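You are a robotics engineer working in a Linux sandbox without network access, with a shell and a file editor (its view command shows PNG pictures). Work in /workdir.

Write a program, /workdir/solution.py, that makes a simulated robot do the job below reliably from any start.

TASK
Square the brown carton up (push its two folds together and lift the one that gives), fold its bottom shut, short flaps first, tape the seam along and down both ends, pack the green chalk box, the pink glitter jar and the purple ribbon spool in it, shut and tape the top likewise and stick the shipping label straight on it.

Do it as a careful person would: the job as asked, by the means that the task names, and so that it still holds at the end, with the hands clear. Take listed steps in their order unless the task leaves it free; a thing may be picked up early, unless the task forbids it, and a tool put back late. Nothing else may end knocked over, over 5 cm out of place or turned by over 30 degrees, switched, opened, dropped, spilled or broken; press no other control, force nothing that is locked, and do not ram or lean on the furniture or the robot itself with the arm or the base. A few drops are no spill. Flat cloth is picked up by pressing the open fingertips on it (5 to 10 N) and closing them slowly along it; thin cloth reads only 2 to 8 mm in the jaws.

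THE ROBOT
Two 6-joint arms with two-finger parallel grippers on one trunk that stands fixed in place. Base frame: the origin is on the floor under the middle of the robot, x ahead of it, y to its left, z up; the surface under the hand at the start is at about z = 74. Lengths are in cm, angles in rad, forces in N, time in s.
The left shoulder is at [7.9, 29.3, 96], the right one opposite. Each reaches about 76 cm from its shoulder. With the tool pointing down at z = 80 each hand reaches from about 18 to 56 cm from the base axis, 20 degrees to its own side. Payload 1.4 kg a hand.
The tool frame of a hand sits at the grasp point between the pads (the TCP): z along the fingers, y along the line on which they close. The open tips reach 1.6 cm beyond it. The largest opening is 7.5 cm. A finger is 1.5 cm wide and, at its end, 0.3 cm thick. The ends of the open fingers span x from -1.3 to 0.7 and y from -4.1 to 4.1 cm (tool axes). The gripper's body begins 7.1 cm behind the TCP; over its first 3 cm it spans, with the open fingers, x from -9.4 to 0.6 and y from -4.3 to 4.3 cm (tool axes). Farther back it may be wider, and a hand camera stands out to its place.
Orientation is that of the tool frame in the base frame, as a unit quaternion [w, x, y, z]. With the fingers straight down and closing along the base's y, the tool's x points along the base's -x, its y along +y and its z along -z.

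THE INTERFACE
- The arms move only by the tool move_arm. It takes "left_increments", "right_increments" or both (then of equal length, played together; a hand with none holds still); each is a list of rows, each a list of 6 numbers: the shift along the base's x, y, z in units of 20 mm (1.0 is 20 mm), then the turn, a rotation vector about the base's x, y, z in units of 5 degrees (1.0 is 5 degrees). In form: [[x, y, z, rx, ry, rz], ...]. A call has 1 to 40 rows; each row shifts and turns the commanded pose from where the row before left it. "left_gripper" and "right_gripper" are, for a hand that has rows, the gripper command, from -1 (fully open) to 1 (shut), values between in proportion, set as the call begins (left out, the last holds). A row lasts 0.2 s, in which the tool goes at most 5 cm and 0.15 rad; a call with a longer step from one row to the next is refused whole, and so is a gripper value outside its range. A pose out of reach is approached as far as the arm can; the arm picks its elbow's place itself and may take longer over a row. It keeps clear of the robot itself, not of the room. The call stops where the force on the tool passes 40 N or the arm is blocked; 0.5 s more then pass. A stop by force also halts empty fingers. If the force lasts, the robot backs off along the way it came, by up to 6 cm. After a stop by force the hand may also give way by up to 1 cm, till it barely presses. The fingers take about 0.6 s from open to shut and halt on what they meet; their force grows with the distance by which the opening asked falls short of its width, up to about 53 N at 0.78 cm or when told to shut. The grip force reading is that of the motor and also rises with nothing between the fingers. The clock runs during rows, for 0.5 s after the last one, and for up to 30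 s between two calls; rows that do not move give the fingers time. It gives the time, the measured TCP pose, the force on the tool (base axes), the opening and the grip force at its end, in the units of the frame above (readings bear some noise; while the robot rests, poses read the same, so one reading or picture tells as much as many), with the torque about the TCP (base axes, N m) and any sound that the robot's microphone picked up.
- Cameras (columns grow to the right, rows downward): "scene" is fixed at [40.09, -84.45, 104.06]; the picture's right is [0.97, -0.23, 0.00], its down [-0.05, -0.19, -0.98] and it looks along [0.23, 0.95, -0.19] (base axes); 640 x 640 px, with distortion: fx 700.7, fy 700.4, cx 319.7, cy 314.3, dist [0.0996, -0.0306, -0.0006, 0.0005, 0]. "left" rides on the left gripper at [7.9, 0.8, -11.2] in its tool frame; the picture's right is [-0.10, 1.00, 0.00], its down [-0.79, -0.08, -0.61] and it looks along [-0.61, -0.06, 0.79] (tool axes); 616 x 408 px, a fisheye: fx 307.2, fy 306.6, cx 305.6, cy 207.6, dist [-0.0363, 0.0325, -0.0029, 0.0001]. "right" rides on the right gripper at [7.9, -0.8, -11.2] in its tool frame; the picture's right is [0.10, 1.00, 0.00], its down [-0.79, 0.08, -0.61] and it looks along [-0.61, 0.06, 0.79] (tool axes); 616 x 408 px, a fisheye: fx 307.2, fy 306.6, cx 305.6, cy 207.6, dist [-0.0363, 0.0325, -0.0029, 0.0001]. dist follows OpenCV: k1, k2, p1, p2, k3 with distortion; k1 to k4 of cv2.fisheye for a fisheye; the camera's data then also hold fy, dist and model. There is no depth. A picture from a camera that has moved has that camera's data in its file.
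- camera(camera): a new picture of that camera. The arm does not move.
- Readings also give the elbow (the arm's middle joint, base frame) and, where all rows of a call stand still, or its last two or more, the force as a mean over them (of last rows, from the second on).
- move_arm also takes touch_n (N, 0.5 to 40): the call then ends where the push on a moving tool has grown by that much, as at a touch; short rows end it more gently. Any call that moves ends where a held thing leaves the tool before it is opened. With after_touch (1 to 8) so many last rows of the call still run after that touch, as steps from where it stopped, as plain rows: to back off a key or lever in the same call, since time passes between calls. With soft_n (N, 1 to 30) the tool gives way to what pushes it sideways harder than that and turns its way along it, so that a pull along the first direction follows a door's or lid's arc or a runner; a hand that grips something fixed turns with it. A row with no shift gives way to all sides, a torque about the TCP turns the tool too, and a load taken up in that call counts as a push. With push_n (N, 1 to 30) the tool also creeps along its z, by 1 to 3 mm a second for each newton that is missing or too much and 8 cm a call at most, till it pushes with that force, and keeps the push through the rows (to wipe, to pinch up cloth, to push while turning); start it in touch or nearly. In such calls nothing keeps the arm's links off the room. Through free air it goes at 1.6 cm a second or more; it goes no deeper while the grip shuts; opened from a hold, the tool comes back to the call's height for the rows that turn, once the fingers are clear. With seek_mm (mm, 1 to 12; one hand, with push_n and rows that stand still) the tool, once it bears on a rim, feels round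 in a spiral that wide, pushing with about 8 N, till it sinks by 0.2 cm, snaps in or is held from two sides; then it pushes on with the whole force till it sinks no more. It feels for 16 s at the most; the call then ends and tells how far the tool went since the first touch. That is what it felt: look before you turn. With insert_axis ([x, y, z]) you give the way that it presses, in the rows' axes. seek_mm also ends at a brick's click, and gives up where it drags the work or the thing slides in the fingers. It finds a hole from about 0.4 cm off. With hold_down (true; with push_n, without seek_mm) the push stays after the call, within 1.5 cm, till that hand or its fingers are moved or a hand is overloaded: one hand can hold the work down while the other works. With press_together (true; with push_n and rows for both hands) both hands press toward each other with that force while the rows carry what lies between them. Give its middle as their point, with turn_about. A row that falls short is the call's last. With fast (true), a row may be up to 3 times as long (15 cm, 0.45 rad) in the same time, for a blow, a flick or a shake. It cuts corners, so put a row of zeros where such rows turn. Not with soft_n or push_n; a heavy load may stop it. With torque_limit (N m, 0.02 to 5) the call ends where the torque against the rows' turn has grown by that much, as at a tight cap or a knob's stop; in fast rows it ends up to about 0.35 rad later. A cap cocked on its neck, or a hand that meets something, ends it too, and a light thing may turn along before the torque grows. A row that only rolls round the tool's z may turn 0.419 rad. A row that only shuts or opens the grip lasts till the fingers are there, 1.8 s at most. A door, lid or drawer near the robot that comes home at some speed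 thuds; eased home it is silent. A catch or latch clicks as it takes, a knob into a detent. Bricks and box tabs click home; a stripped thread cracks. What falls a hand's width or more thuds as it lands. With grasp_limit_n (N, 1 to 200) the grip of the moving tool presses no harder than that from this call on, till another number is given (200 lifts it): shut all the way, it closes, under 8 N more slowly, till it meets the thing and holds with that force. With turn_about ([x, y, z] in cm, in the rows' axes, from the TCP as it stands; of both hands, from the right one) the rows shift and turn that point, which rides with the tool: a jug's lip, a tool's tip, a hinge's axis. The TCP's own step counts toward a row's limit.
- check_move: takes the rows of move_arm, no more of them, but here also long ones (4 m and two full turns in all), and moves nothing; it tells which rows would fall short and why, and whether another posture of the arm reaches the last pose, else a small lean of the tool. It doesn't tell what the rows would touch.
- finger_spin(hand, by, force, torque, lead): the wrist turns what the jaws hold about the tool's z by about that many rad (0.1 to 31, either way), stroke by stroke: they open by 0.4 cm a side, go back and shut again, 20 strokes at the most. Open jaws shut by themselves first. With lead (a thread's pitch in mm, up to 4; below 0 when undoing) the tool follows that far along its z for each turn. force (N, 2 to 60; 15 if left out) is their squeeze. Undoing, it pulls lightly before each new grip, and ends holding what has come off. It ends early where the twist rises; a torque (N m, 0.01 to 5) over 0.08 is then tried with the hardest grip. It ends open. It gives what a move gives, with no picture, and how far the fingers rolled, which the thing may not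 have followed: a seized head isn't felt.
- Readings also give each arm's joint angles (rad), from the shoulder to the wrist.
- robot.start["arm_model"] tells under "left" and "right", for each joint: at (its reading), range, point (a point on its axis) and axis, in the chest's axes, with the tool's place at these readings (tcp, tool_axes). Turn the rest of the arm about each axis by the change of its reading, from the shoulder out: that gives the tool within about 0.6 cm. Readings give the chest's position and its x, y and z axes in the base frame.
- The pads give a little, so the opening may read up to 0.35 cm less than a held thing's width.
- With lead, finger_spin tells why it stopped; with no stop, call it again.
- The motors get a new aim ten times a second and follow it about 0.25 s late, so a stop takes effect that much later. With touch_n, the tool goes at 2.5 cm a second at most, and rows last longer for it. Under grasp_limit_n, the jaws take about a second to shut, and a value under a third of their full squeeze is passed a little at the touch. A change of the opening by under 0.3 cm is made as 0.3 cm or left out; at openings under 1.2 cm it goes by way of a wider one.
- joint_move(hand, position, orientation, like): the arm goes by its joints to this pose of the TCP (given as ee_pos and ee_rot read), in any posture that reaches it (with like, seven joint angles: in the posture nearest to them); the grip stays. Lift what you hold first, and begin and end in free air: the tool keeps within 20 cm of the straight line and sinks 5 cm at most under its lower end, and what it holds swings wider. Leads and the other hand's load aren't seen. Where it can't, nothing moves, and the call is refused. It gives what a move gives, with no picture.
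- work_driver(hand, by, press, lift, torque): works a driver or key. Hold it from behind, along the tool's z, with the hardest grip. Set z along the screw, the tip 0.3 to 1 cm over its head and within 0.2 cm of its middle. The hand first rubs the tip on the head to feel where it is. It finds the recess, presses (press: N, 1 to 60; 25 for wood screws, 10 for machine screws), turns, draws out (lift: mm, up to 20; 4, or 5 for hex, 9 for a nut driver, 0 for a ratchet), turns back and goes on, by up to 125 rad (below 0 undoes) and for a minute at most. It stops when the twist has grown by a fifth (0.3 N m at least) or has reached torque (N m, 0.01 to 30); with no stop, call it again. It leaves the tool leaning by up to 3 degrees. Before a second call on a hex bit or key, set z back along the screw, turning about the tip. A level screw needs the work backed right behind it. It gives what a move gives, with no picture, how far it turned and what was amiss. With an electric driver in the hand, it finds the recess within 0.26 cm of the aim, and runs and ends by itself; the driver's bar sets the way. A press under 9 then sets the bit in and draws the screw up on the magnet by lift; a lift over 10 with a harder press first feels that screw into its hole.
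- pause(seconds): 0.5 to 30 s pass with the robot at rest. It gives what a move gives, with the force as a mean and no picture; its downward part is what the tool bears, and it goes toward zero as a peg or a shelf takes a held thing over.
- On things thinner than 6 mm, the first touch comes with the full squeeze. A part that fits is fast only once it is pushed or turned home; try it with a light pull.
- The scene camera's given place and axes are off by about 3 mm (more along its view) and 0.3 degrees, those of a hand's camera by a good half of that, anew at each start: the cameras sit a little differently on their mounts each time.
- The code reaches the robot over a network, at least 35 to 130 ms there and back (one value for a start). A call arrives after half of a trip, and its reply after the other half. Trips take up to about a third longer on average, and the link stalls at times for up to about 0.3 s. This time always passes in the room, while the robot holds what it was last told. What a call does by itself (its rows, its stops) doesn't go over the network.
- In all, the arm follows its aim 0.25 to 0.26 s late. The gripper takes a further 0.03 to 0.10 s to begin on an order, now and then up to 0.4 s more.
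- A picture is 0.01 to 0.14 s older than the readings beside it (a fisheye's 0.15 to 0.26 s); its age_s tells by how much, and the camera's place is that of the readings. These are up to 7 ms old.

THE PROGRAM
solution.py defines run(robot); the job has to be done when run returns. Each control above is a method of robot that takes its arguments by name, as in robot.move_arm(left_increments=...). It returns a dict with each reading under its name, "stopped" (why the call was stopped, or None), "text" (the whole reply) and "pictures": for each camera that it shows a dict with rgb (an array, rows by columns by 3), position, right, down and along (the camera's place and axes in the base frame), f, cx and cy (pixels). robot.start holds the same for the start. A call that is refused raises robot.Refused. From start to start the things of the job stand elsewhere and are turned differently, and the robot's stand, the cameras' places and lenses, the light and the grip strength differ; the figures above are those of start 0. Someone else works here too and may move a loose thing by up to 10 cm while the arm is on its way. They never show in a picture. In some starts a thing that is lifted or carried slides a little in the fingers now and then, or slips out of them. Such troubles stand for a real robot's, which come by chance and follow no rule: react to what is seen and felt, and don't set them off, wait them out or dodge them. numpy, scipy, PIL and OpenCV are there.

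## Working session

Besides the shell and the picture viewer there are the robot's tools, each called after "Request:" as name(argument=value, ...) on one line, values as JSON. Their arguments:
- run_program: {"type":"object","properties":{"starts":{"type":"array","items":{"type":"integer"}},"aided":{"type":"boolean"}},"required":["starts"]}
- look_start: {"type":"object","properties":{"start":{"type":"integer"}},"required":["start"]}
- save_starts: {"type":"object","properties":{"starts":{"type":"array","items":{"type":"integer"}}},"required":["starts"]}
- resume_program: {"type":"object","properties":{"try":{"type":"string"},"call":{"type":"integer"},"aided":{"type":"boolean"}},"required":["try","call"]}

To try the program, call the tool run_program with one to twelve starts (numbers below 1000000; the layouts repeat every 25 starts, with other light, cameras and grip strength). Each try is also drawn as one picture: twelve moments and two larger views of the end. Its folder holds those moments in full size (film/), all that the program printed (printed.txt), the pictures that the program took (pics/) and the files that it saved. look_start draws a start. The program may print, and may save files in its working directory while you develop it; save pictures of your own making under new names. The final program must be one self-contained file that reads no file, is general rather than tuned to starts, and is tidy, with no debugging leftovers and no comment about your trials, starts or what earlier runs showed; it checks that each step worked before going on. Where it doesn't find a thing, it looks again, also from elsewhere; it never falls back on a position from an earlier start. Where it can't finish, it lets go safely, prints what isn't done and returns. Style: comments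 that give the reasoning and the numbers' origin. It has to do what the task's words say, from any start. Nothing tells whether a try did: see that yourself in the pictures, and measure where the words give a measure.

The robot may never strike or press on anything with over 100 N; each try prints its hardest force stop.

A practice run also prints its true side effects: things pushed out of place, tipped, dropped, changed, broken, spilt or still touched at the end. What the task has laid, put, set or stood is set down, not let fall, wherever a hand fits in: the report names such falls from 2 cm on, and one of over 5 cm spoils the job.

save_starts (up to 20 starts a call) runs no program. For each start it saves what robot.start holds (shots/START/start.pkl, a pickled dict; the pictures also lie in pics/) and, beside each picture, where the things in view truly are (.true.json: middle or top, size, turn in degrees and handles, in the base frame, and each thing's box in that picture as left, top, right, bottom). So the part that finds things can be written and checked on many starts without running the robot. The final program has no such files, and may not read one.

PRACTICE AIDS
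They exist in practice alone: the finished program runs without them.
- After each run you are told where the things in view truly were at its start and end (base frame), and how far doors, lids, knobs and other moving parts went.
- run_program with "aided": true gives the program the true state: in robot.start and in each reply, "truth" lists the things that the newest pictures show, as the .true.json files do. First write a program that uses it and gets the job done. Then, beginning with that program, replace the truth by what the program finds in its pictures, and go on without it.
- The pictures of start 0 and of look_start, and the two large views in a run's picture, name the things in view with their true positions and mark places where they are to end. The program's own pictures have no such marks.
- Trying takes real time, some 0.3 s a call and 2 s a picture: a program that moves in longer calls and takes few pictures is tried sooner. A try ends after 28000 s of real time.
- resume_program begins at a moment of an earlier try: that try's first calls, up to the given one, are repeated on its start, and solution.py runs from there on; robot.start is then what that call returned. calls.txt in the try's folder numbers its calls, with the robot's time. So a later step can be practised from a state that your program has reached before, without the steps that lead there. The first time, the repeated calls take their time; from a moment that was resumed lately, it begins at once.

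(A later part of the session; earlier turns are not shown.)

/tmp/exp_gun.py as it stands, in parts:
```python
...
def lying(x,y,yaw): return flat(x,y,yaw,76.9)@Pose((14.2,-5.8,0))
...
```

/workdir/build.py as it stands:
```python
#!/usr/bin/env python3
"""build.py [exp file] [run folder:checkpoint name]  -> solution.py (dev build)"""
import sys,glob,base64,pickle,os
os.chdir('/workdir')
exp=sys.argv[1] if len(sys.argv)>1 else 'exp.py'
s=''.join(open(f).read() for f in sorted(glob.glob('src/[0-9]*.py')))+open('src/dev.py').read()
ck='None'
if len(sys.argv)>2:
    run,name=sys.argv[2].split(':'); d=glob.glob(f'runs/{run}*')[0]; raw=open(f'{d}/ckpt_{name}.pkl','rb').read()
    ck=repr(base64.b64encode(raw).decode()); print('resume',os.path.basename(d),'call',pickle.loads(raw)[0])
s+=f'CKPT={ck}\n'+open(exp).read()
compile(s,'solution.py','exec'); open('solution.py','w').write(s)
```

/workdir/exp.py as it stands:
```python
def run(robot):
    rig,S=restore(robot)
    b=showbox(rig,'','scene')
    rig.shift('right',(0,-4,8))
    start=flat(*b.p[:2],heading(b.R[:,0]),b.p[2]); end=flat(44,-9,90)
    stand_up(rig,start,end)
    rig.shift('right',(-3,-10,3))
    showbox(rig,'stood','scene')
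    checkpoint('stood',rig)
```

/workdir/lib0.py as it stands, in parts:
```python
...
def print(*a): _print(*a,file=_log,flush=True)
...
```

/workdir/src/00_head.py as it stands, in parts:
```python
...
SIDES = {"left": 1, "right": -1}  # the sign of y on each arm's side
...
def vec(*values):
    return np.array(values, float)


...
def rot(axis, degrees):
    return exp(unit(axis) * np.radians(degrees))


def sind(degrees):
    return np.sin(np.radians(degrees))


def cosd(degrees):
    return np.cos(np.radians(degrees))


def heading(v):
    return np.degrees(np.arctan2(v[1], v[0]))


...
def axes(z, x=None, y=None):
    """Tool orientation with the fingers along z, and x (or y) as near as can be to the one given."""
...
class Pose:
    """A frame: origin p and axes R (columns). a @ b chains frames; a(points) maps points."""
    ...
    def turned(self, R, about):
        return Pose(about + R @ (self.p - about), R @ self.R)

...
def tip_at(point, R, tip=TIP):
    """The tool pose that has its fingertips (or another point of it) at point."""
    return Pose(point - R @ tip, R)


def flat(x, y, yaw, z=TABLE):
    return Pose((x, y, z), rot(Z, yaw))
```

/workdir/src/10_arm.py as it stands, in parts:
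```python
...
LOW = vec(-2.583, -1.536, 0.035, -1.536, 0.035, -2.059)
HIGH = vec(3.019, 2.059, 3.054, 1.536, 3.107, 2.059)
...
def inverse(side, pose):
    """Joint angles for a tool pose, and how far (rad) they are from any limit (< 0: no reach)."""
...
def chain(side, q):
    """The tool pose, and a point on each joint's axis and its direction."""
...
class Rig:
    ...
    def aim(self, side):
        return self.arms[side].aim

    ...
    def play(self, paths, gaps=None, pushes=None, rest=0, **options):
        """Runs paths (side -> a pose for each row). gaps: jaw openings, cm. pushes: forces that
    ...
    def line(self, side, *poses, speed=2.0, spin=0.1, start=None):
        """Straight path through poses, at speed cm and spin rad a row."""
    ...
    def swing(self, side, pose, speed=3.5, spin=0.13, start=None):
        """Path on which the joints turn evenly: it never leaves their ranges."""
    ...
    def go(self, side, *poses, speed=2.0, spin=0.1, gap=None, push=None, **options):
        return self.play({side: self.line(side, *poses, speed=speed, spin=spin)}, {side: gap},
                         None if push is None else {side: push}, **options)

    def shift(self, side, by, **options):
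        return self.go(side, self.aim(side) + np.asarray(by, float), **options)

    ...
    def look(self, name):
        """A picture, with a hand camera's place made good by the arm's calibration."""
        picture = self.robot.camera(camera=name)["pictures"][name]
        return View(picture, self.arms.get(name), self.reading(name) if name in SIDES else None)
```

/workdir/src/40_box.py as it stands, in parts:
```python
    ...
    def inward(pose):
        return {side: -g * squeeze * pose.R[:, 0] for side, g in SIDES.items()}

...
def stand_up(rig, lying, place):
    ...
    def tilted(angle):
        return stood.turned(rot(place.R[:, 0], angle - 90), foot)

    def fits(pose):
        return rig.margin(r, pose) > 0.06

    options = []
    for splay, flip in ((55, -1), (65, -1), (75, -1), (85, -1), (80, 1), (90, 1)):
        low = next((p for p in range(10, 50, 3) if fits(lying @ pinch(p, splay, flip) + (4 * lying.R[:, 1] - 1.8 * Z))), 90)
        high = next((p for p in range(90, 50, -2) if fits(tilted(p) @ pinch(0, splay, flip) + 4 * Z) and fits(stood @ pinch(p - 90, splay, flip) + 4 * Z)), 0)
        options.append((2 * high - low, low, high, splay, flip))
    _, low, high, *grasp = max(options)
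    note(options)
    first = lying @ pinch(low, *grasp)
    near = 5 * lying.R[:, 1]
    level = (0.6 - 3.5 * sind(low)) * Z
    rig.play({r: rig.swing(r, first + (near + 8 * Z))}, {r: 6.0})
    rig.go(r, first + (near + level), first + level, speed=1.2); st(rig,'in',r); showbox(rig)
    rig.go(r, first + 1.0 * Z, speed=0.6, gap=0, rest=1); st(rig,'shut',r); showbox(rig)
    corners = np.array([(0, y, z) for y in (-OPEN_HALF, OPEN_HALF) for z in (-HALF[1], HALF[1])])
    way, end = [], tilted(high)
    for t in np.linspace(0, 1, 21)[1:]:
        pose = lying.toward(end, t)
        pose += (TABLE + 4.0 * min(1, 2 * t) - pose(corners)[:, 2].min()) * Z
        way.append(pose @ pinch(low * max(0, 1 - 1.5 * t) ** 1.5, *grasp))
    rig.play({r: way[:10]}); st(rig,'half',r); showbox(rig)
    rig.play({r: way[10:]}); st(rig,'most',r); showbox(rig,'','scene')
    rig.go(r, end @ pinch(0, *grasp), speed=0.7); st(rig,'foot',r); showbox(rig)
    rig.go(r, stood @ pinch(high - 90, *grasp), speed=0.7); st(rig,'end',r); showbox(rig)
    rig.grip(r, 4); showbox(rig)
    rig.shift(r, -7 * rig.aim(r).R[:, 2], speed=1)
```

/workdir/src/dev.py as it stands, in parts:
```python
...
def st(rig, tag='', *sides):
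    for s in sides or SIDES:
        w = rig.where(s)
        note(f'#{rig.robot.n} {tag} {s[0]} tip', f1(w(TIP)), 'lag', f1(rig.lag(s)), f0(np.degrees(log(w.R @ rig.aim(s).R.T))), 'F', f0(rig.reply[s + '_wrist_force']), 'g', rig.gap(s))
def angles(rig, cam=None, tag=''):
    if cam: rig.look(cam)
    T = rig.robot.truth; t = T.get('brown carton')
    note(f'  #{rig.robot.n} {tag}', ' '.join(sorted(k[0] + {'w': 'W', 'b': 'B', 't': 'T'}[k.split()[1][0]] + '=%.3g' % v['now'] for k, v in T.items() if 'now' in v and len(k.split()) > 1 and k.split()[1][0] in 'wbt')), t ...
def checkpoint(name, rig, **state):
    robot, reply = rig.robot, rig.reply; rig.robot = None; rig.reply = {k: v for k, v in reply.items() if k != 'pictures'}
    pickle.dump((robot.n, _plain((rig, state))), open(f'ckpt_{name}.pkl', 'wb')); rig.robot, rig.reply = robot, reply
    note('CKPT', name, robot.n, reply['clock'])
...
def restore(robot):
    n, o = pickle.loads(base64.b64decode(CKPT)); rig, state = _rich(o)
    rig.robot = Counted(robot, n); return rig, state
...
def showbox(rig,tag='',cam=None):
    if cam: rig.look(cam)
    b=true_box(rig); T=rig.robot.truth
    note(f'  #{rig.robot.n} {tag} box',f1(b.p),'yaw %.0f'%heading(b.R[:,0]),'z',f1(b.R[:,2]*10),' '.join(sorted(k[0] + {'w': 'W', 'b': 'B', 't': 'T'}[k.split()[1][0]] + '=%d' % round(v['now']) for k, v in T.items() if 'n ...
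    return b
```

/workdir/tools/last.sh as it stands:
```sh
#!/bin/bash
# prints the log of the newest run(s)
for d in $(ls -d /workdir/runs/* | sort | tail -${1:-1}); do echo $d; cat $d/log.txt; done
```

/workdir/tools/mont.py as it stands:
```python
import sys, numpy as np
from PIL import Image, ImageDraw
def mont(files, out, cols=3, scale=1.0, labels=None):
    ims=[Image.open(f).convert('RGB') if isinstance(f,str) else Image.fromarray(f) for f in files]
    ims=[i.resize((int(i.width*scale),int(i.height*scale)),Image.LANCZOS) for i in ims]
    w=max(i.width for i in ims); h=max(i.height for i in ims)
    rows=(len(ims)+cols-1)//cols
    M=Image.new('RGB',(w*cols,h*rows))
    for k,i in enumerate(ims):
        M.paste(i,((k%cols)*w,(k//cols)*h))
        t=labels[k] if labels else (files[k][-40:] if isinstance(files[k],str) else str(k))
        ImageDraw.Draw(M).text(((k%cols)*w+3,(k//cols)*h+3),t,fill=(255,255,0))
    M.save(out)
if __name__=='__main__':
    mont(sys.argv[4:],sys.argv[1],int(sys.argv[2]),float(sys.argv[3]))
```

Request:
resume_program(try="025_start8", call=80, aided=true)

```text
start 8: the program ran to its end; ended at 161 s after 14 calls; force stops 0; side effects: none; picture: runs/029_start8/film.png
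truly, at the start (base frame, cm): brown carton middle [47.0, -15.0, 74.2], turned -90.0 degrees; green chalk box middle [43.2, 24.5, 75.2], turned 86.0 degrees; brown carton inside top [42.5, -15.0, 81.3], turned -90.0 degrees; pink glitter jar middle [36.2, 15.4, 75.8], turned -156.0 degrees; purple ribbon spool middle [64.9, 1.5, 75.4], turned -24.0 degrees; shipping label middle [58.8, 12.5, 81.5], turned -90.0 degrees; brown carton left bottom flap middle [38.8, -12.0, 74.8], turned to 0.0 degrees (shut 90.0, open 0.0); brown carton front bottom flap middle [38.4, -15.0, 74.2], turned to 0.0 degrees (shut 90.0, open 0.0); brown carton left wall middle [47.0, -12.0, 74.8], turned to 2.0 degrees (shut 90.0, open 0.0); brown carton back bottom flap middle [38.4, -29.0, 75.1], turned to 0.0 degrees (shut 90.0, open 0.0); brown carton back wall middle [47.0, -29.0, 75.1], turned to 178.0 degrees (shut 90.0, open 0.0); brown carton left top flap middle [55.2, -12.0, 74.8], turned to 0.0 degrees (shut 90.0, open 0.0); label feeder middle [62.1, 12.5, 77.7], turned -90.0 degrees; brown carton front top flap middle [55.6, -15.0, 74.2], turned to 0.0 degrees (shut 90.0, open 0.0); brown carton back top flap middle [55.6, -29.0, 75.1], turned to 0.0 degrees (shut 90.0, open 0.0)
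truly, at the end (base frame, cm): brown carton middle [45.8, -4.0, 74.2], turned -107.0 degrees; green chalk box middle [43.2, 24.5, 75.2], turned 86.0 degrees; pink glitter jar middle [36.2, 15.4, 75.8], turned -156.0 degrees; purple ribbon spool middle [64.9, 1.5, 75.4], turned -24.0 degrees; shipping label middle [58.8, 12.5, 81.5], turned -90.0 degrees; brown carton left bottom flap middle [40.9, 8.0, 81.4], turned to 0.0 degrees (shut 90.0, open 0.0); brown carton left wall middle [48.7, 5.6, 81.4], turned to 88.3 degrees (shut 90.0, open 0.0); label feeder middle [62.1, 12.5, 77.7], turned -90.0 degrees; brown carton back top flap middle [54.0, -6.9, 88.6], turned to -1.2 degrees (shut 90.0, open 0.0); brown carton left top flap middle [56.5, 2.8, 81.4], turned to 6.4 degrees (shut 90.0, open 0.0); brown carton right top flap middle [50.7, -16.3, 81.3], turned to -0.0 degrees (shut 90.0, open 0.0); brown carton back wall middle [45.7, -4.4, 88.5], turned to 91.7 degrees (shut 90.0, open 0.0); brown carton back bottom flap middle [37.5, -1.8, 88.4], turned to 1.6 degrees (shut 90.0, open 0.0); brown carton right wall middle [42.8, -13.9, 81.4], turned to 88.3 degrees (shut 90.0, open 0.0); brown carton front bottom flap middle [37.6, -1.4, 74.3], turned to 1.3 degrees (shut 90.0, open 0.0); brown carton right bottom flap middle [34.9, -11.5, 81.3], turned to 0.0 degrees (shut 90.0, open 0.0)
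truly, parts that move: brown carton left bottom flap turns from 90 (shut) to 0 (open) degrees: 0 at the start, 0 to 0 on the way, 0 at the end; brown carton front bottom flap turns from 90 (shut) to 0 (open) degrees: 0 at the start, 0 to 1.4 on the way, 1.3 at the end; brown carton left wall turns from 90 (shut) to 0 (open) degrees: 2 at the start, 2 to 95.8 on the way, 88.3 at the end; brown carton back bottom flap turns from 90 (shut) to 0 (open) degrees: 0 at the start, 0 to 10.5 on the way, 1.6 at the end; brown carton back wall turns from 90 (shut) to 0 (open) degrees: 178 at the start, 84.2 to 178 on the way, 91.7 at the end; brown carton left top flap turns from 90 (shut) to 0 (open) degrees: 0 at the start, 0 to 6.4 on the way, 6.4 at the end; brown carton front top flap turns from 90 (shut) to 0 (open) degrees: 0 at the start, 0 to 0.5 on the way, 0.5 at the end; brown carton back top flap turns from 90 (shut) to 0 (open) degrees: 0 at the start, -1.3 to 0 on the way, -1.2 at the end
```

```bash
cd /workdir; tools/last.sh; d=$(ls -d runs/* | tail -1); python3 tools/mont.py view/a.png 2 0.7 $(ls $d/pics/*scene.png | tail -2)
```

```text
/workdir/runs/029_start8
  #81  box 43.4 -4.4 81.4 yaw 78 z 9.8 -2.0 0.0 bB=0 bT=-1 fB=1 fT=0 lB=0 lT=6 rB=0 rT=0 rW=88
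[(163, 13, 88, 55, -1), (158, 10, 84, 65, -1), (150, 10, 80, 75, -1), (142, 10, 76, 85, -1), (78, 90, 84, 80, 1), (70, 90, 80, 90, 1)]
#84 in r tip 36.6 -1.0 90.9 lag 0.1 1.0 2.0 (4 -3 1) F (-5 -1 7) g 5.99
  #84  box 46.5 -3.6 81.3 yaw 72 z 9.5 -3.1 -0.0 bB=10 bT=-1 fB=1 fT=0 lB=0 lT=6 rB=0 rT=0 rW=96
#85 shut r tip 36.5 -1.9 90.2 lag 0.1 0.1 0.2 (0 -1 1) F (1 1 -2) g 0.0
  #85  box 46.6 -4.6 81.4 yaw 73 z 9.6 -2.9 -0.0 bB=2 bT=-1 fB=1 fT=0 lB=0 lT=6 rB=0 rT=0 rW=88
#86 half r tip 43.4 -5.2 101.7 lag 0.1 0.1 -0.3 (-1 0 0) F (-3 -2 -2) g 0.0
  #86  box 46.6 -4.6 81.4 yaw 73 z 9.6 -2.9 -0.0 bB=2 bT=-1 fB=1 fT=0 lB=0 lT=6 rB=0 rT=0 rW=88
#87 most r tip 50.6 -8.0 98.2 lag 0.1 0.0 0.3 (0 0 1) F (-6 -1 -2) g 0.0
  #88  box 46.6 -4.6 81.4 yaw 73 z 9.6 -2.9 -0.0 bB=2 bT=-1 fB=1 fT=0 lB=0 lT=6 rB=0 rT=0 rW=88
#89 foot r tip 50.5 -8.0 93.6 lag 0.0 -0.0 -0.3 (0 0 0) F (10 3 3) g 0.0
  #89  box 46.6 -4.6 81.4 yaw 73 z 9.6 -2.9 -0.0 bB=2 bT=-1 fB=1 fT=0 lB=0 lT=6 rB=0 rT=0 rW=88
#90 end r tip 51.0 -7.9 93.8 lag -0.1 0.1 0.4 (0 0 0) F (-1 0 0) g 0.0
  #90  box 46.6 -4.6 81.4 yaw 73 z 9.6 -2.9 -0.0 bB=2 bT=-1 fB=1 fT=0 lB=0 lT=6 rB=0 rT=0 rW=88
  #91  box 46.6 -4.6 81.4 yaw 73 z 9.6 -2.9 -0.0 bB=2 bT=-1 fB=1 fT=0 lB=0 lT=6 rB=0 rT=0 rW=88
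  !! margin 92 right -0.15 [ 0.01  0.63  0.8   1.68  0.92 -1.62]
  #94 stood box 46.6 -4.6 81.4 yaw 73 z 9.6 -2.9 -0.0 bB=2 bT=-1 fB=1 fT=0 lB=0 lT=6 rB=0 rT=0 rW=88
CKPT stood 94 161.0
```

View /workdir/view/a.png

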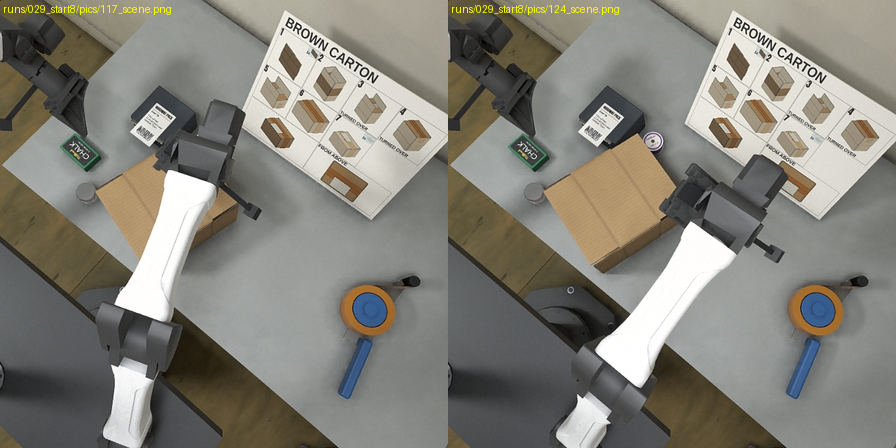

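```bash
cd /workdir; python3 - <<'EOF'
s=open('src/40_box.py').read()
s=s.replace("near = 5 * lying.R[:, 1]","near = 7 * lying.R[:, 1]").replace("(4 * lying.R[:, 1] - 1.8 * Z)","(7 * lying.R[:, 1] - 1.8 * Z)").replace("range(10, 50, 3)","range(20, 50, 3)")
s=s.replace("rig.shift(r, -7 * rig.aim(r).R[:, 2], speed=1)","rig.go(r, rig.aim(r).turned(rot(place.R[:, 0], -12), rig.aim(r).p) + (6 * Z), speed=1)")
open('src/40_box.py','w').write(s)
EOF
./build.py exp.py 025:tube
```

```text
resume 025_start8 call 80
```

Request:
resume_program(try="025_start8", call=80, aided=true)

```text
start 8: the program ran to its end; ended at 160 s after 14 calls; force stops 0; side effects: none; picture: runs/030_start8/film.png
truly, at the start (base frame, cm): brown carton middle [47.0, -15.0, 74.2], turned -90.0 degrees; green chalk box middle [43.2, 24.5, 75.2], turned 86.0 degrees; brown carton inside top [42.5, -15.0, 81.3], turned -90.0 degrees; pink glitter jar middle [36.2, 15.4, 75.8], turned -156.0 degrees; purple ribbon spool middle [64.9, 1.5, 75.4], turned -24.0 degrees; shipping label middle [58.8, 12.5, 81.5], turned -90.0 degrees; brown carton left bottom flap middle [38.8, -12.0, 74.8], turned to 0.0 degrees (shut 90.0, open 0.0); brown carton front bottom flap middle [38.4, -15.0, 74.2], turned to 0.0 degrees (shut 90.0, open 0.0); brown carton left wall middle [47.0, -12.0, 74.8], turned to 2.0 degrees (shut 90.0, open 0.0); brown carton back bottom flap middle [38.4, -29.0, 75.1], turned to 0.0 degrees (shut 90.0, open 0.0); brown carton back wall middle [47.0, -29.0, 75.1], turned to 178.0 degrees (shut 90.0, open 0.0); brown carton left top flap middle [55.2, -12.0, 74.8], turned to 0.0 degrees (shut 90.0, open 0.0); label feeder middle [62.1, 12.5, 77.7],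 turned -90.0 degrees; brown carton front top flap middle [55.6, -15.0, 74.2], turned to 0.0 degrees (shut 90.0, open 0.0); brown carton back top flap middle [55.6, -29.0, 75.1], turned to 0.0 degrees (shut 90.0, open 0.0)
truly, at the end (base frame, cm): brown carton middle [36.2, -8.3, 86.1], turned -89.0 degrees; green chalk box middle [43.2, 24.5, 75.2], turned 86.0 degrees; brown carton inside top [43.4, -8.2, 90.6], turned -89.0 degrees; pink glitter jar middle [36.2, 15.4, 75.8], turned -156.0 degrees; purple ribbon spool middle [64.9, 1.5, 75.4], turned -24.0 degrees; shipping label middle [58.8, 12.5, 81.5], turned -90.0 degrees; brown carton right bottom flap middle [43.6, -18.6, 94.4], turned to 0.0 degrees (shut 90.0, open 0.0); brown carton back bottom flap middle [50.6, -8.4, 94.8], turned to 0.4 degrees (shut 90.0, open 0.0); brown carton front bottom flap middle [36.3, -8.3, 94.8], turned to 1.2 degrees (shut 90.0, open 0.0); brown carton right wall middle [43.6, -18.6, 86.1], turned to 88.5 degrees (shut 90.0, open 0.0); brown carton left wall middle [43.2, 1.8, 86.1], turned to 88.5 degrees (shut 90.0, open 0.0); brown carton back wall middle [50.6, -8.4, 86.1], turned to 91.5 degrees (shut 90.0, open 0.0); brown carton left bottom flap middle [43.2, 1.8, 94.4], turned to 0.0 degrees (shut 90.0, open 0.0); label feeder middle [62.1, 12.5, 77.7], turned -90.0 degrees; brown carton left top flap middle [43.2, 1.4, 77.9], turned to 6.4 degrees (shut 90.0, open 0.0); brown carton right top flap middle [43.6, -18.6, 77.9], turned to -0.0 degrees (shut 90.0, open 0.0)
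truly, parts that move: brown carton left bottom flap turns from 90 (shut) to 0 (open) degrees: 0 at the start, 0 to 0 on the way, 0 at the end; brown carton front bottom flap turns from 90 (shut) to 0 (open) degrees: 0 at the start, 0 to 1.3 on the way, 1.2 at the end; brown carton left wall turns from 90 (shut) to 0 (open) degrees: 2 at the start, 2 to 88.6 on the way, 88.5 at the end; brown carton back bottom flap turns from 90 (shut) to 0 (open) degrees: 0 at the start, -10.3 to 3 on the way, 0.4 at the end; brown carton back wall turns from 90 (shut) to 0 (open) degrees: 178 at the start, 91.4 to 178 on the way, 91.5 at the end; brown carton left top flap turns from 90 (shut) to 0 (open) degrees: 0 at the start, 0 to 6.4 on the way, 6.4 at the end; brown carton front top flap turns from 90 (shut) to 0 (open) degrees: 0 at the start, 0 to 2.5 on the way, 2.5 at the end; brown carton back top flap turns from 90 (shut) to 0 (open) degrees: 0 at the start, -1.3 to 0 on the way, -1.1 at the end
```

```bash
cd /workdir; tools/last.sh; d=$(ls -d runs/* | tail -1); python3 tools/mont.py view/a.png 2 0.6 $(ls $d/pics/*scene.png | tail -2)
```

```text
/workdir/runs/030_start8
  #81  box 43.4 -4.4 81.4 yaw 78 z 9.8 -2.0 0.0 bB=0 bT=-1 fB=1 fT=0 lB=0 lT=6 rB=0 rT=0 rW=88
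[(156, 20, 88, 55, -1), (148, 20, 84, 65, -1), (140, 20, 80, 75, -1), (132, 20, 76, 85, -1), (78, 90, 84, 80, 1), (70, 90, 80, 90, 1)]
#84 in r tip 36.5 -2.0 88.5 lag -0.0 -0.1 -0.2 (0 0 0) F (-2 -1 2) g 6.03
  #84  box 43.3 -4.2 81.4 yaw 77 z 9.8 -2.2 0.0 bB=0 bT=-1 fB=1 fT=0 lB=0 lT=6 rB=0 rT=0 rW=88
#85 shut r tip 36.8 -2.0 90.8 lag 0.2 -0.0 0.6 (0 -1 0) F (0 -1 -1) g 0.27
  #85  box 42.7 -4.0 82.5 yaw 76 z 9.6 -2.3 -1.2 bB=-10 bT=-1 fB=1 fT=2 lB=0 lT=6 rB=0 rT=0 rW=87
#86 half r tip 43.1 -5.4 101.0 lag -0.3 -0.2 -1.0 (-1 1 0) F (-3 -2 -3) g 0.26
  #86  box 43.0 -6.6 90.6 yaw 83 z 6.9 -1.4 -7.1 bB=-2 bT=-1 fB=1 lB=0 lT=6 rB=0 rT=0 rW=86
#87 most r tip 50.6 -8.0 97.8 lag 0.1 -0.0 -0.1 (0 0 1) F (-9 -2 -4) g 0.26
  #88  box 44.0 -8.8 89.7 yaw 89 z 1.0 -0.5 -9.9 bB=-2 bT=-1 fB=1 lB=0 rB=0 rT=0 rW=86
#89 foot r tip 51.0 -7.9 94.2 lag 0.5 0.1 0.3 (1 -1 0) F (7 2 2) g 0.26
  #89  box 44.0 -8.7 86.6 yaw 90 z 0.3 -0.3 -10.0 bB=2 bT=-1 fB=1 lB=0 lT=6 rB=0 rT=0 rW=88
#90 end r tip 51.2 -7.9 94.0 lag 0.2 0.1 0.6 (1 -1 0) F (-5 -1 -2) g 0.26
  #90  box 44.1 -8.7 86.5 yaw 90 z 0.1 -0.3 -10.0 bB=3 bT=-1 fB=1 lB=0 lT=6 rB=0 rT=0 rW=89
  #91  box 44.2 -8.8 86.1 yaw 91 z 0.0 -0.0 -10.0 bB=0 bT=-1 fB=1 lB=0 lT=6 rB=0 rT=0 rW=88
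  #94 stood box 44.2 -8.8 86.1 yaw 91 z -0.0 -0.0 -10.0 bB=0 fB=1 lB=0 lT=6 rB=0 rT=0 rW=88
CKPT stood 94 160.3
```

View /workdir/view/a.png

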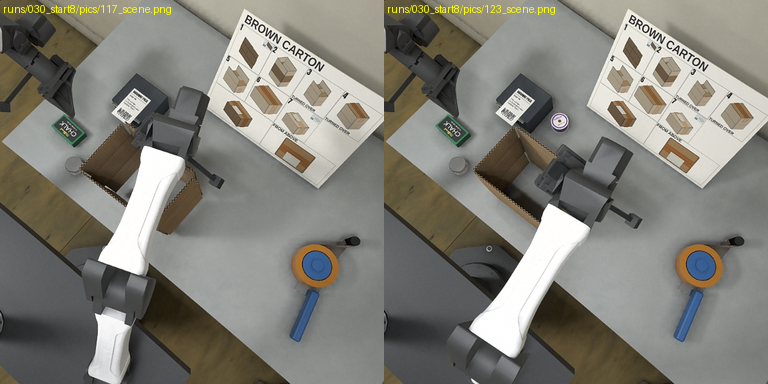

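```bash
cd /workdir
cat > exp.py <<'EOF'
def short_pose(L,s,th,r=4.8):
    g=SIDES[s]; lean=np.interp(th,(0,90,150),(60,35,20))
    p=vec(g*10.17,0,-0.4)+r*vec(-g*sind(th),0,cosd(th))+0.3*vec(g*cosd(th),0,sind(th))
    return L@tip_at(p,axes(vec(-g*sind(lean),0,-cosd(lean)),x=g*X))
def run(robot):
    rig,S=restore(robot)
    b=showbox(rig,'','scene')
    L=flat(*b.p[:2],heading(b.R[:,0]),91.2)
    rig.shift('right',(0,-12,3))
    rig.play({s:rig.swing(s,short_pose(L,s,0)+(3*g*L.R[:,0]+2*Z)) for s,g in SIDES.items()},dict.fromkeys(SIDES,0))
    rig.play({s:rig.line(s,short_pose(L,s,0),speed=1) for s in SIDES}); st(rig,'at'); showbox(rig)
    def to(a,b):
        rig.play({s:[short_pose(L,s,t) for t in np.linspace(a,b,int(abs(b-a)/7)+2)[1:]] for s in SIDES},rest=1); st(rig,'arc%d'%b); showbox(rig)
    to(0,45); to(45,90); rig.look('scene'); to(90,10); to(10,120); to(120,150); to(150,175);rig.look('scene'); to(175,40)
    rig.play({s:rig.line(s,rig.aim(s)+(5*g*L.R[:,0]+4*Z)) for s,g in SIDES.items()})
    showbox(rig,'end','scene')
    checkpoint('short',rig)
EOF
./build.py exp.py 030:stood
```

```text
resume 030_start8 call 94
```

Request:
resume_program(try="030_start8", call=94, aided=true)

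```text
start 8: the program ran to its end; ended at 189 s after 15 calls; force stops 0; side effects: none; picture: runs/031_start8/film.png
truly, at the start (base frame, cm): brown carton middle [47.0, -15.0, 74.2], turned -90.0 degrees; green chalk box middle [43.2, 24.5, 75.2], turned 86.0 degrees; brown carton inside top [42.5, -15.0, 81.3], turned -90.0 degrees; pink glitter jar middle [36.2, 15.4, 75.8], turned -156.0 degrees; purple ribbon spool middle [64.9, 1.5, 75.4], turned -24.0 degrees; shipping label middle [58.8, 12.5, 81.5], turned -90.0 degrees; brown carton left bottom flap middle [38.8, -12.0, 74.8], turned to 0.0 degrees (shut 90.0, open 0.0); brown carton front bottom flap middle [38.4, -15.0, 74.2], turned to 0.0 degrees (shut 90.0, open 0.0); brown carton left wall middle [47.0, -12.0, 74.8], turned to 2.0 degrees (shut 90.0, open 0.0); brown carton back bottom flap middle [38.4, -29.0, 75.1], turned to 0.0 degrees (shut 90.0, open 0.0); brown carton back wall middle [47.0, -29.0, 75.1], turned to 178.0 degrees (shut 90.0, open 0.0); brown carton left top flap middle [55.2, -12.0, 74.8], turned to 0.0 degrees (shut 90.0, open 0.0); label feeder middle [62.1, 12.5, 77.7], turned -90.0 degrees; brown carton front top flap middle [55.6, -15.0, 74.2], turned to 0.0 degrees (shut 90.0, open 0.0); brown carton back top flap middle [55.6, -29.0, 75.1], turned to 0.0 degrees (shut 90.0, open 0.0)
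truly, at the end (base frame, cm): brown carton middle [36.8, -2.5, 86.1], turned -88.0 degrees; green chalk box middle [43.2, 24.5, 75.2], turned 86.0 degrees; brown carton inside top [43.9, -2.3, 90.6], turned -88.0 degrees; pink glitter jar middle [36.2, 15.4, 75.8], turned -156.0 degrees; purple ribbon spool middle [64.9, 1.5, 75.4], turned -24.0 degrees; shipping label middle [58.8, 12.5, 81.5], turned -90.0 degrees; brown carton left bottom flap middle [43.6, 4.1, 91.3], turned to 83.1 degrees (shut 90.0, open 0.0); brown carton front bottom flap middle [36.8, -2.5, 94.8], turned to 1.2 degrees (shut 90.0, open 0.0); brown carton right bottom flap middle [44.3, -12.1, 94.3], turned to 10.8 degrees (shut 90.0, open 0.0); brown carton back bottom flap middle [51.1, -2.6, 94.8], turned to 0.4 degrees (shut 90.0, open 0.0); brown carton left wall middle [43.6, 7.6, 86.1], turned to 87.3 degrees (shut 90.0, open 0.0); brown carton right wall middle [44.3, -12.8, 86.1], turned to 87.3 degrees (shut 90.0, open 0.0); brown carton back wall middle [51.1, -2.6, 86.1], turned to 92.7 degrees (shut 90.0, open 0.0); brown carton left top flap middle [43.6, 7.2, 77.9], turned to 6.4 degrees (shut 90.0, open 0.0); brown carton right top flap middle [44.3, -12.8, 77.9], turned to -0.0 degrees (shut 90.0, open 0.0); brown carton front top flap middle [36.7, -2.5, 77.5], turned to -1.3 degrees (shut 90.0, open 0.0)
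truly, parts that move: brown carton left bottom flap turns from 90 (shut) to 0 (open) degrees: 0 at the start, 0 to 133.8 on the way, 83.1 at the end; brown carton front bottom flap turns from 90 (shut) to 0 (open) degrees: 0 at the start, 0 to 1.3 on the way, 1.2 at the end; brown carton left wall turns from 90 (shut) to 0 (open) degrees: 2 at the start, 2 to 88.6 on the way, 87.3 at the end; brown carton back bottom flap turns from 90 (shut) to 0 (open) degrees: 0 at the start, -10.3 to 3 on the way, 0.4 at the end; brown carton back wall turns from 90 (shut) to 0 (open) degrees: 178 at the start, 91.4 to 178 on the way, 92.7 at the end; brown carton left top flap turns from 90 (shut) to 0 (open) degrees: 0 at the start, 0 to 6.4 on the way, 6.4 at the end; brown carton front top flap turns from 90 (shut) to 0 (open) degrees: 0 at the start, -2.4 to 2.5 on the way, -1.3 at the end; brown carton back top flap turns from 90 (shut) to 0 (open) degrees: 0 at the start, -1.3 to 2.8 on the way, 2.8 at the end
```

```bash
cd /workdir; tools/last.sh; d=$(ls -d runs/* | tail -1); python3 tools/mont.py view/a.png 3 0.6 $(ls $d/pics/*scene.png | tail -3)
```

```text
/workdir/runs/031_start8
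  #95  box 44.2 -8.8 86.1 yaw 91 z -0.0 -0.0 -10.0 bB=0 fB=1 lB=0 lT=6 rB=0 rT=0 rW=88
  !! margin 95 right -0.14 [-0.19  0.52  0.86  1.67  0.88 -1.87]
  !! margin 96 right -0.12 [-0.19  0.53  0.97  1.65  0.79 -1.9 ]
  !! margin 97 right 0.01 [-0.14  0.54  1.35  1.53  0.5  -1.94]
#98 at l tip 43.9 2.0 95.1 lag -0.2 0.4 -0.5 (0 0 1) F (-1 2 2) g 0.0
#98 at r tip 44.4 -19.3 95.4 lag 0.0 0.0 -0.2 (0 0 0) F (4 -2 0) g 0.0
  #98  box 44.2 -8.9 86.1 yaw 91 z -0.0 0.0 -10.0 bB=0 fB=1 fT=1 lB=0 lT=6 rB=0 rT=0 rW=88
#99 arc45 l tip 44.7 1.2 93.3 lag 0.5 3.1 -1.1 (4 0 5) F (-3 9 1) g 0.0
#99 arc45 r tip 44.9 -18.4 93.8 lag 0.6 -2.6 -0.7 (-5 -1 -2) F (2 -7 2) g 0.0
  #99  box 44.1 -9.0 86.1 yaw 91 z -0.0 0.0 -10.0 bB=0 fB=1 fT=1 lB=14 lT=6 rB=14 rT=0 rW=88
#100 arc90 l tip 44.8 1.8 91.0 lag 0.6 5.2 -0.1 (7 0 6) F (-2 14 5) g 0.0
#100 arc90 r tip 45.1 -19.0 91.1 lag 0.8 -4.8 -0.0 (-8 -1 -4) F (-1 -11 7) g 0.0
  #100  box 44.3 -9.0 86.1 yaw 92 z 0.0 -0.0 -10.0 bB=0 bT=0 fB=1 lB=17 lT=6 rB=17 rT=0 rW=88
#102 arc10 l tip 44.0 1.4 94.9 lag -0.1 0.6 -0.7 (1 0 2) F (3 0 1) g 0.0
#102 arc10 r tip 44.4 -18.7 95.4 lag 0.1 -0.2 -0.2 (-1 0 0) F (-3 1 -1) g 0.0
  #102  box 44.2 -9.0 86.1 yaw 92 z -0.0 0.0 -10.0 bB=0 fB=1 fT=0 lB=6 lT=6 rB=6 rT=0 rW=88
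#103 arc120 l tip 45.4 -0.7 91.4 lag 1.3 2.3 2.8 (1 -4 4) F (-6 10 8) g 0.0
#103 arc120 r tip 45.5 -18.8 90.5 lag 1.2 -4.1 1.8 (-6 -3 -4) F (-2 -12 14) g 0.0
  #103  box 44.7 -8.8 86.1 yaw 92 z 0.0 -0.0 -10.0 bB=0 bT=3 fB=1 lB=83 lT=6 rB=24 rT=0 rW=88
#104 arc150 l tip 44.9 -1.9 87.8 lag 0.8 -0.5 1.0 (-2 -4 1) F (-2 1 2) g 0.0
#104 arc150 r tip 45.8 -18.0 90.4 lag 1.5 -1.6 3.6 (-2 -5 -2) F (-1 -5 18) g 0.0
  #104  box 44.8 -7.7 86.1 yaw 93 z -0.0 0.0 -10.0 bB=0 fB=1 fT=-2 lB=131 lT=6 rB=27 rT=0 rW=87
#105 arc175 l tip 44.9 -1.4 87.4 lag 0.8 -2.0 1.3 (-5 -4 0) F (3 -5 2) g 0.0
#105 arc175 r tip 46.0 -17.5 90.3 lag 1.7 0.8 4.3 (3 -6 0) F (0 0 16) g 0.0
  #105  box 45.0 -7.2 86.1 yaw 93 z -0.0 0.0 -10.0 bB=0 fB=1 fT=-2 lB=134 lT=6 rB=21 rT=0 rW=86
#107 arc40 l tip 43.9 -1.2 94.0 lag -0.2 0.4 -0.7 (0 0 1) F (5 -2 0) g 0.0
#107 arc40 r tip 44.3 -16.2 94.6 lag 0.0 -0.0 -0.1 (0 0 0) F (-4 2 -2) g 0.0
  #107  box 44.7 -3.0 86.1 yaw 91 z -0.0 0.0 -10.0 bB=0 fB=1 fT=-1 lB=83 lT=6 rB=11 rT=0 rW=87
  #109 end box 44.7 -3.0 86.1 yaw 91 z -0.0 0.0 -10.0 bB=0 fB=1 fT=-1 lB=83 lT=6 rB=11 rT=0 rW=87
CKPT short 109 188.6
```

View /workdir/view/a.png

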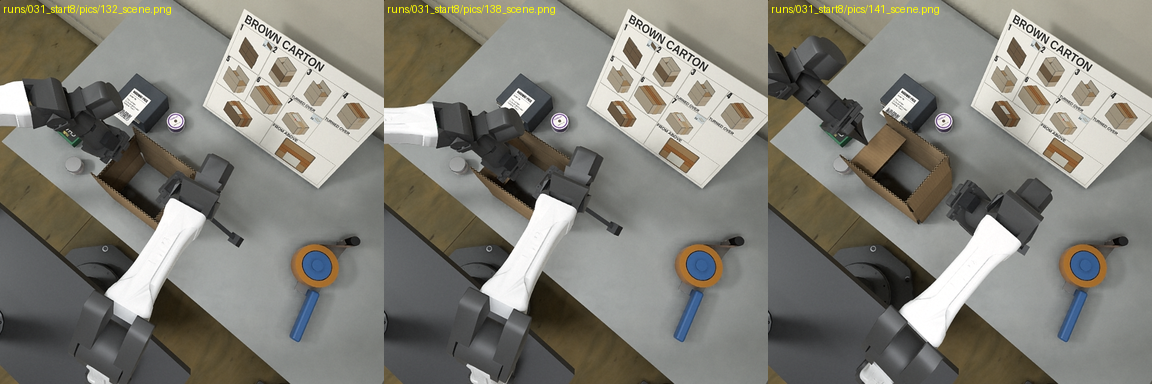

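```bash
cd /workdir
cat > /tmp/q.py <<'EOF'
exec(open('/workdir/tools/dev.py').read())
def gun(p,T,phi):
    D=-Z; a=D*cosd(phi)+T*sind(phi); b=D*sind(phi)-T*cosd(phi)
    return Pose(p,np.column_stack([a,b,np.cross(a,b)]))
def grasp(a,d,flip): return Pose((a,3.35,-0.4),axes(vec(sind(d),0,-cosd(d)),y=-Y if flip else Y))
for flip in (1,0):
 for d in (-15,0,15,30,45):
  out=[]
  for h in (75,90,105,120,135,150,165,180):
    m=9; xmin=99; el=0
    for c in ((46,-10),):
     for top in (91.4,84.55):
      T=vec(cosd(h),sind(h),0); C=vec(*c,top)
      for s,dz,psi in ((-11.5,-5,-15),(-11.5,1.2,-30),(0,1.2,-45),(11.5,1.2,-60),(11.5,-5,-60),(11.5,-5,-35)):
        P=gun(C+s*T+dz*Z,T,psi)@grasp(-19,d,flip); q,mm=inverse('right',P)
        if mm<m: m=mm; j=int(np.argmin(np.minimum(q-LOW,HIGH-q)))
        pts=chain('right',q)[1]; xmin=min(xmin,pts[3:,0].min()); el=max(el,q[2])
    out.append('%5.2f/j%d/x%2d'%(m,j+1,xmin))
  print(flip,'%3d'%d,' '.join(out))
EOF
python3 /tmp/q.py
```

```text
1 -15 -0.35/j4/x21 -0.25/j4/x22 -0.19/j4/x20 -0.15/j4/x15 -0.33/j4/x13 -0.68/j4/x11 -1.23/j4/x11 -2.58/j4/x19
1   0 -0.23/j3/x22  0.40/j3/x23  0.42/j4/x19  0.25/j4/x14  0.01/j4/x11 -0.27/j4/x 9 -0.82/j4/x 9 -1.79/j4/x 8
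1  15 -1.25/j5/x24 -0.23/j3/x25  0.36/j5/x20  0.52/j5/x14  0.44/j4/x10  0.20/j4/x 8 -0.10/j3/x 7 -0.28/j3/x 6
1  30 -2.31/j4/x28 -1.38/j4/x28 -0.30/j3/x22  0.36/j5/x16  0.50/j5/x10  0.47/j3/x 7  0.06/j3/x 6 -0.18/j3/x 6
1  45 -2.78/j4/x32 -2.09/j4/x28 -1.23/j4/x23 -0.21/j4/x18  0.39/j5/x11  0.49/j5/x 7  0.28/j4/x 6 -0.05/j3/x 6
0 -15 -0.72/j4/x22 -0.75/j6/x24 -0.86/j6/x23 -0.96/j6/x20 -1.08/j6/x18 -0.97/j6/x17 -0.98/j4/x17 -2.46/j4/x25
0   0 -0.82/j6/x21 -0.82/j6/x22 -0.82/j6/x21 -0.82/j6/x17 -0.82/j6/x15 -0.82/j6/x14 -0.86/j4/x14 -0.82/j6/x16
0  15 -1.02/j6/x21 -0.95/j6/x22 -0.82/j6/x20 -0.72/j6/x15 -0.61/j6/x13 -0.47/j6/x11 -0.72/j4/x11 -0.48/j4/x12
0  30 -1.52/j4/x24 -1.07/j6/x24 -1.00/j6/x21 -0.90/j6/x15 -0.69/j6/x11 -0.49/j6/x 9 -0.24/j6/x 9 -0.30/j4/x 9
0  45 -2.04/j4/x27 -1.31/j4/x26 -0.93/j6/x21 -0.95/j6/x16 -0.91/j6/x11 -0.62/j6/x 8 -0.30/j6/x 8 -0.22/j3/x 7
```

```bash
cd /workdir; cat > src/50_flaps.py <<'EOF'


# ---------------------------------------------------------------- flaps
# The lid frame has its origin in the middle of the upper rim, level with the long flaps'
# creases; x runs along the seam toward the left arm, y toward the robot.

def aslant(side, lean, pitch=90):
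    """Tool axes in the lid frame: the fingers come from their own side, lean degrees off the
    vertical, with their straight edge below and the jaws across the seam."""
    g = SIDES[side]
    return rot(X, pitch - 90) @ axes(vec(-g * sind(lean), 0, -cosd(lean)), x=g * X)


def fold_pair(rig, lid, creases, inward, tools, angles, force):
    """Both hands fold two facing flaps at once, so that their pushes on the light carton cancel."""
    def point(side, angle):
        along, normal = inward[side] * sind(angle) + Z * cosd(angle), inward[side] * cosd(angle) - Z * sind(angle)
        return lid @ tip_at(creases[side] + 5.4 * along - 0.4 * normal, tools(side, angle)), lid.R @ normal

    start = {side: point(side, 0)[0] for side in SIDES}
    away = {side: -lid.R @ inward[side] * 2.5 for side in SIDES}
    rig.play({side: rig.swing(side, start[side] + (away[side] + 4 * Z)) for side in SIDES}, dict.fromkeys(SIDES, 0))
    rig.play({side: rig.line(side, start[side] + away[side], start[side], speed=1.2) for side in SIDES}); st(rig,'at'); showbox(rig)
    rig.play({side: [point(side, a)[0] for a in (3, 6, 9)] for side in SIDES}, pushes={side: force * point(side, 9)[1] for side in SIDES}); st(rig,'9'); showbox(rig)
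    for a, b in zip(angles, angles[1:]):
        rig.play({side: [point(side, t)[0] for t in np.linspace(a, b, 6)[1:]] for side in SIDES},
                 pushes={side: force * point(side, b)[1] for side in SIDES}); st(rig,str(b)); showbox(rig)
    rig.play({side: [point(side, t)[0] for t in np.linspace(b, b - 65, 9)[1:]] for side in SIDES}, pushes=dict.fromkeys(SIDES, np.zeros(3)))
    rig.play({side: rig.line(side, rig.aim(side) + (lid.R[:, 0] * 3 * g + 5 * Z)) for side, g in SIDES.items()}); showbox(rig)


def fold_short(rig, lid):
    fold_pair(rig, lid, {side: vec(10.17 * g, 0, -0.4) for side, g in SIDES.items()}, {side: -g * X for side, g in SIDES.items()},
              lambda side, angle: aslant(side, np.interp(angle, (0, 90, 140), (55, 40, 28)), 80), (9, 40, 70, 105, 140), 3.5)


def fold_long(rig, lid):
    fold_pair(rig, lid, {side: vec(0.8 * g, -7.15 * g, 0) for side, g in SIDES.items()}, {side: g * Y for side, g in SIDES.items()},
              lambda side, angle: aslant(side, 60, 70 if side == "left" else 80), (9, 35, 65, 95), 5.0)
EOF
cat > exp.py <<'EOF'
def run(robot):
    rig,S=restore(robot)
    b=showbox(rig,'','scene')
    L=flat(*b.p[:2],heading(b.R[:,0]),91.2)
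    rig.go('right',rig.aim('right').turned(rot(Y,-15),rig.aim('right').p)+(0,-12,3))
    fold_short(rig,L)
    b=showbox(rig,'short','scene'); L=flat(*b.p[:2],heading(b.R[:,0]),91.2)
    checkpoint('short',rig)
    fold_long(rig,L)
    showbox(rig,'long','scene')
    checkpoint('long',rig)
EOF
./build.py exp.py 030:stood
```

```text
resume 030_start8 call 94
```

Request:
resume_program(try="030_start8", call=94, aided=true)

```text
start 8: the program ran to its end; ended at 194 s after 21 calls; force stops 0; side effects: none; picture: runs/032_start8/film.png
truly, at the start (base frame, cm): brown carton middle [47.0, -15.0, 74.2], turned -90.0 degrees; green chalk box middle [43.2, 24.5, 75.2], turned 86.0 degrees; brown carton inside top [42.5, -15.0, 81.3], turned -90.0 degrees; pink glitter jar middle [36.2, 15.4, 75.8], turned -156.0 degrees; purple ribbon spool middle [64.9, 1.5, 75.4], turned -24.0 degrees; shipping label middle [58.8, 12.5, 81.5], turned -90.0 degrees; brown carton left bottom flap middle [38.8, -12.0, 74.8], turned to 0.0 degrees (shut 90.0, open 0.0); brown carton front bottom flap middle [38.4, -15.0, 74.2], turned to 0.0 degrees (shut 90.0, open 0.0); brown carton left wall middle [47.0, -12.0, 74.8], turned to 2.0 degrees (shut 90.0, open 0.0); brown carton back bottom flap middle [38.4, -29.0, 75.1], turned to 0.0 degrees (shut 90.0, open 0.0); brown carton back wall middle [47.0, -29.0, 75.1], turned to 178.0 degrees (shut 90.0, open 0.0); brown carton left top flap middle [55.2, -12.0, 74.8], turned to 0.0 degrees (shut 90.0, open 0.0); label feeder middle [62.1, 12.5, 77.7], turned -90.0 degrees; brown carton front top flap middle [55.6, -15.0, 74.2], turned to 0.0 degrees (shut 90.0, open 0.0); brown carton back top flap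 middle [55.6, -29.0, 75.1], turned to 0.0 degrees (shut 90.0, open 0.0)
truly, at the end (base frame, cm): brown carton middle [41.2, -9.0, 86.1], turned -73.0 degrees; green chalk box middle [43.2, 24.5, 75.2], turned 86.0 degrees; brown carton inside top [48.0, -6.8, 90.6], turned -73.0 degrees; pink glitter jar middle [36.2, 15.4, 75.8], turned -156.0 degrees; purple ribbon spool middle [64.9, 1.5, 75.4], turned -24.0 degrees; shipping label middle [58.8, 12.5, 81.5], turned -90.0 degrees; brown carton front bottom flap middle [41.1, -9.0, 94.8], turned to -1.5 degrees (shut 90.0, open 0.0); brown carton left bottom flap middle [46.0, -0.7, 91.9], turned to 71.7 degrees (shut 90.0, open 0.0); brown carton back bottom flap middle [55.1, -5.4, 94.8], turned to 0.4 degrees (shut 90.0, open 0.0); brown carton right bottom flap middle [50.3, -13.5, 91.5], turned to 78.2 degrees (shut 90.0, open 0.0); brown carton left wall middle [45.2, 2.6, 86.1], turned to 87.2 degrees (shut 90.0, open 0.0); brown carton back wall middle [55.1, -5.3, 86.1], turned to 92.8 degrees (shut 90.0, open 0.0); brown carton right wall middle [51.2, -16.9, 86.1], turned to 87.2 degrees (shut 90.0, open 0.0); brown carton left top flap middle [45.3, 2.2, 77.9], turned to 6.3 degrees (shut 90.0, open 0.0); brown carton front top flap middle [41.1, -9.0, 77.5], turned to -1.2 degrees (shut 90.0, open 0.0); brown carton back top flap middle [55.1, -5.3, 77.5], turned to -0.2 degrees (shut 90.0, open 0.0)
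truly, parts that move: brown carton left bottom flap turns from 90 (shut) to 0 (open) degrees: 0 at the start, 0 to 134.2 on the way, 71.7 at the end; brown carton front bottom flap turns from 90 (shut) to 0 (open) degrees: 0 at the start, -1.5 to 7.6 on the way, -1.5 at the end; brown carton left wall turns from 90 (shut) to 0 (open) degrees: 2 at the start, 2 to 89.3 on the way, 87.2 at the end; brown carton back bottom flap turns from 90 (shut) to 0 (open) degrees: 0 at the start, 0 to 11.7 on the way, 0.4 at the end; brown carton back wall turns from 90 (shut) to 0 (open) degrees: 178 at the start, 90.7 to 178 on the way, 92.8 at the end; brown carton left top flap turns from 90 (shut) to 0 (open) degrees: 0 at the start, 0 to 6.4 on the way, 6.3 at the end; brown carton front top flap turns from 90 (shut) to 0 (open) degrees: 0 at the start, -1.7 to 1.4 on the way, -1.2 at the end; brown carton back top flap turns from 90 (shut) to 0 (open) degrees: 0 at the start, -0.2 to 1.8 on the way, -0.2 at the end
```

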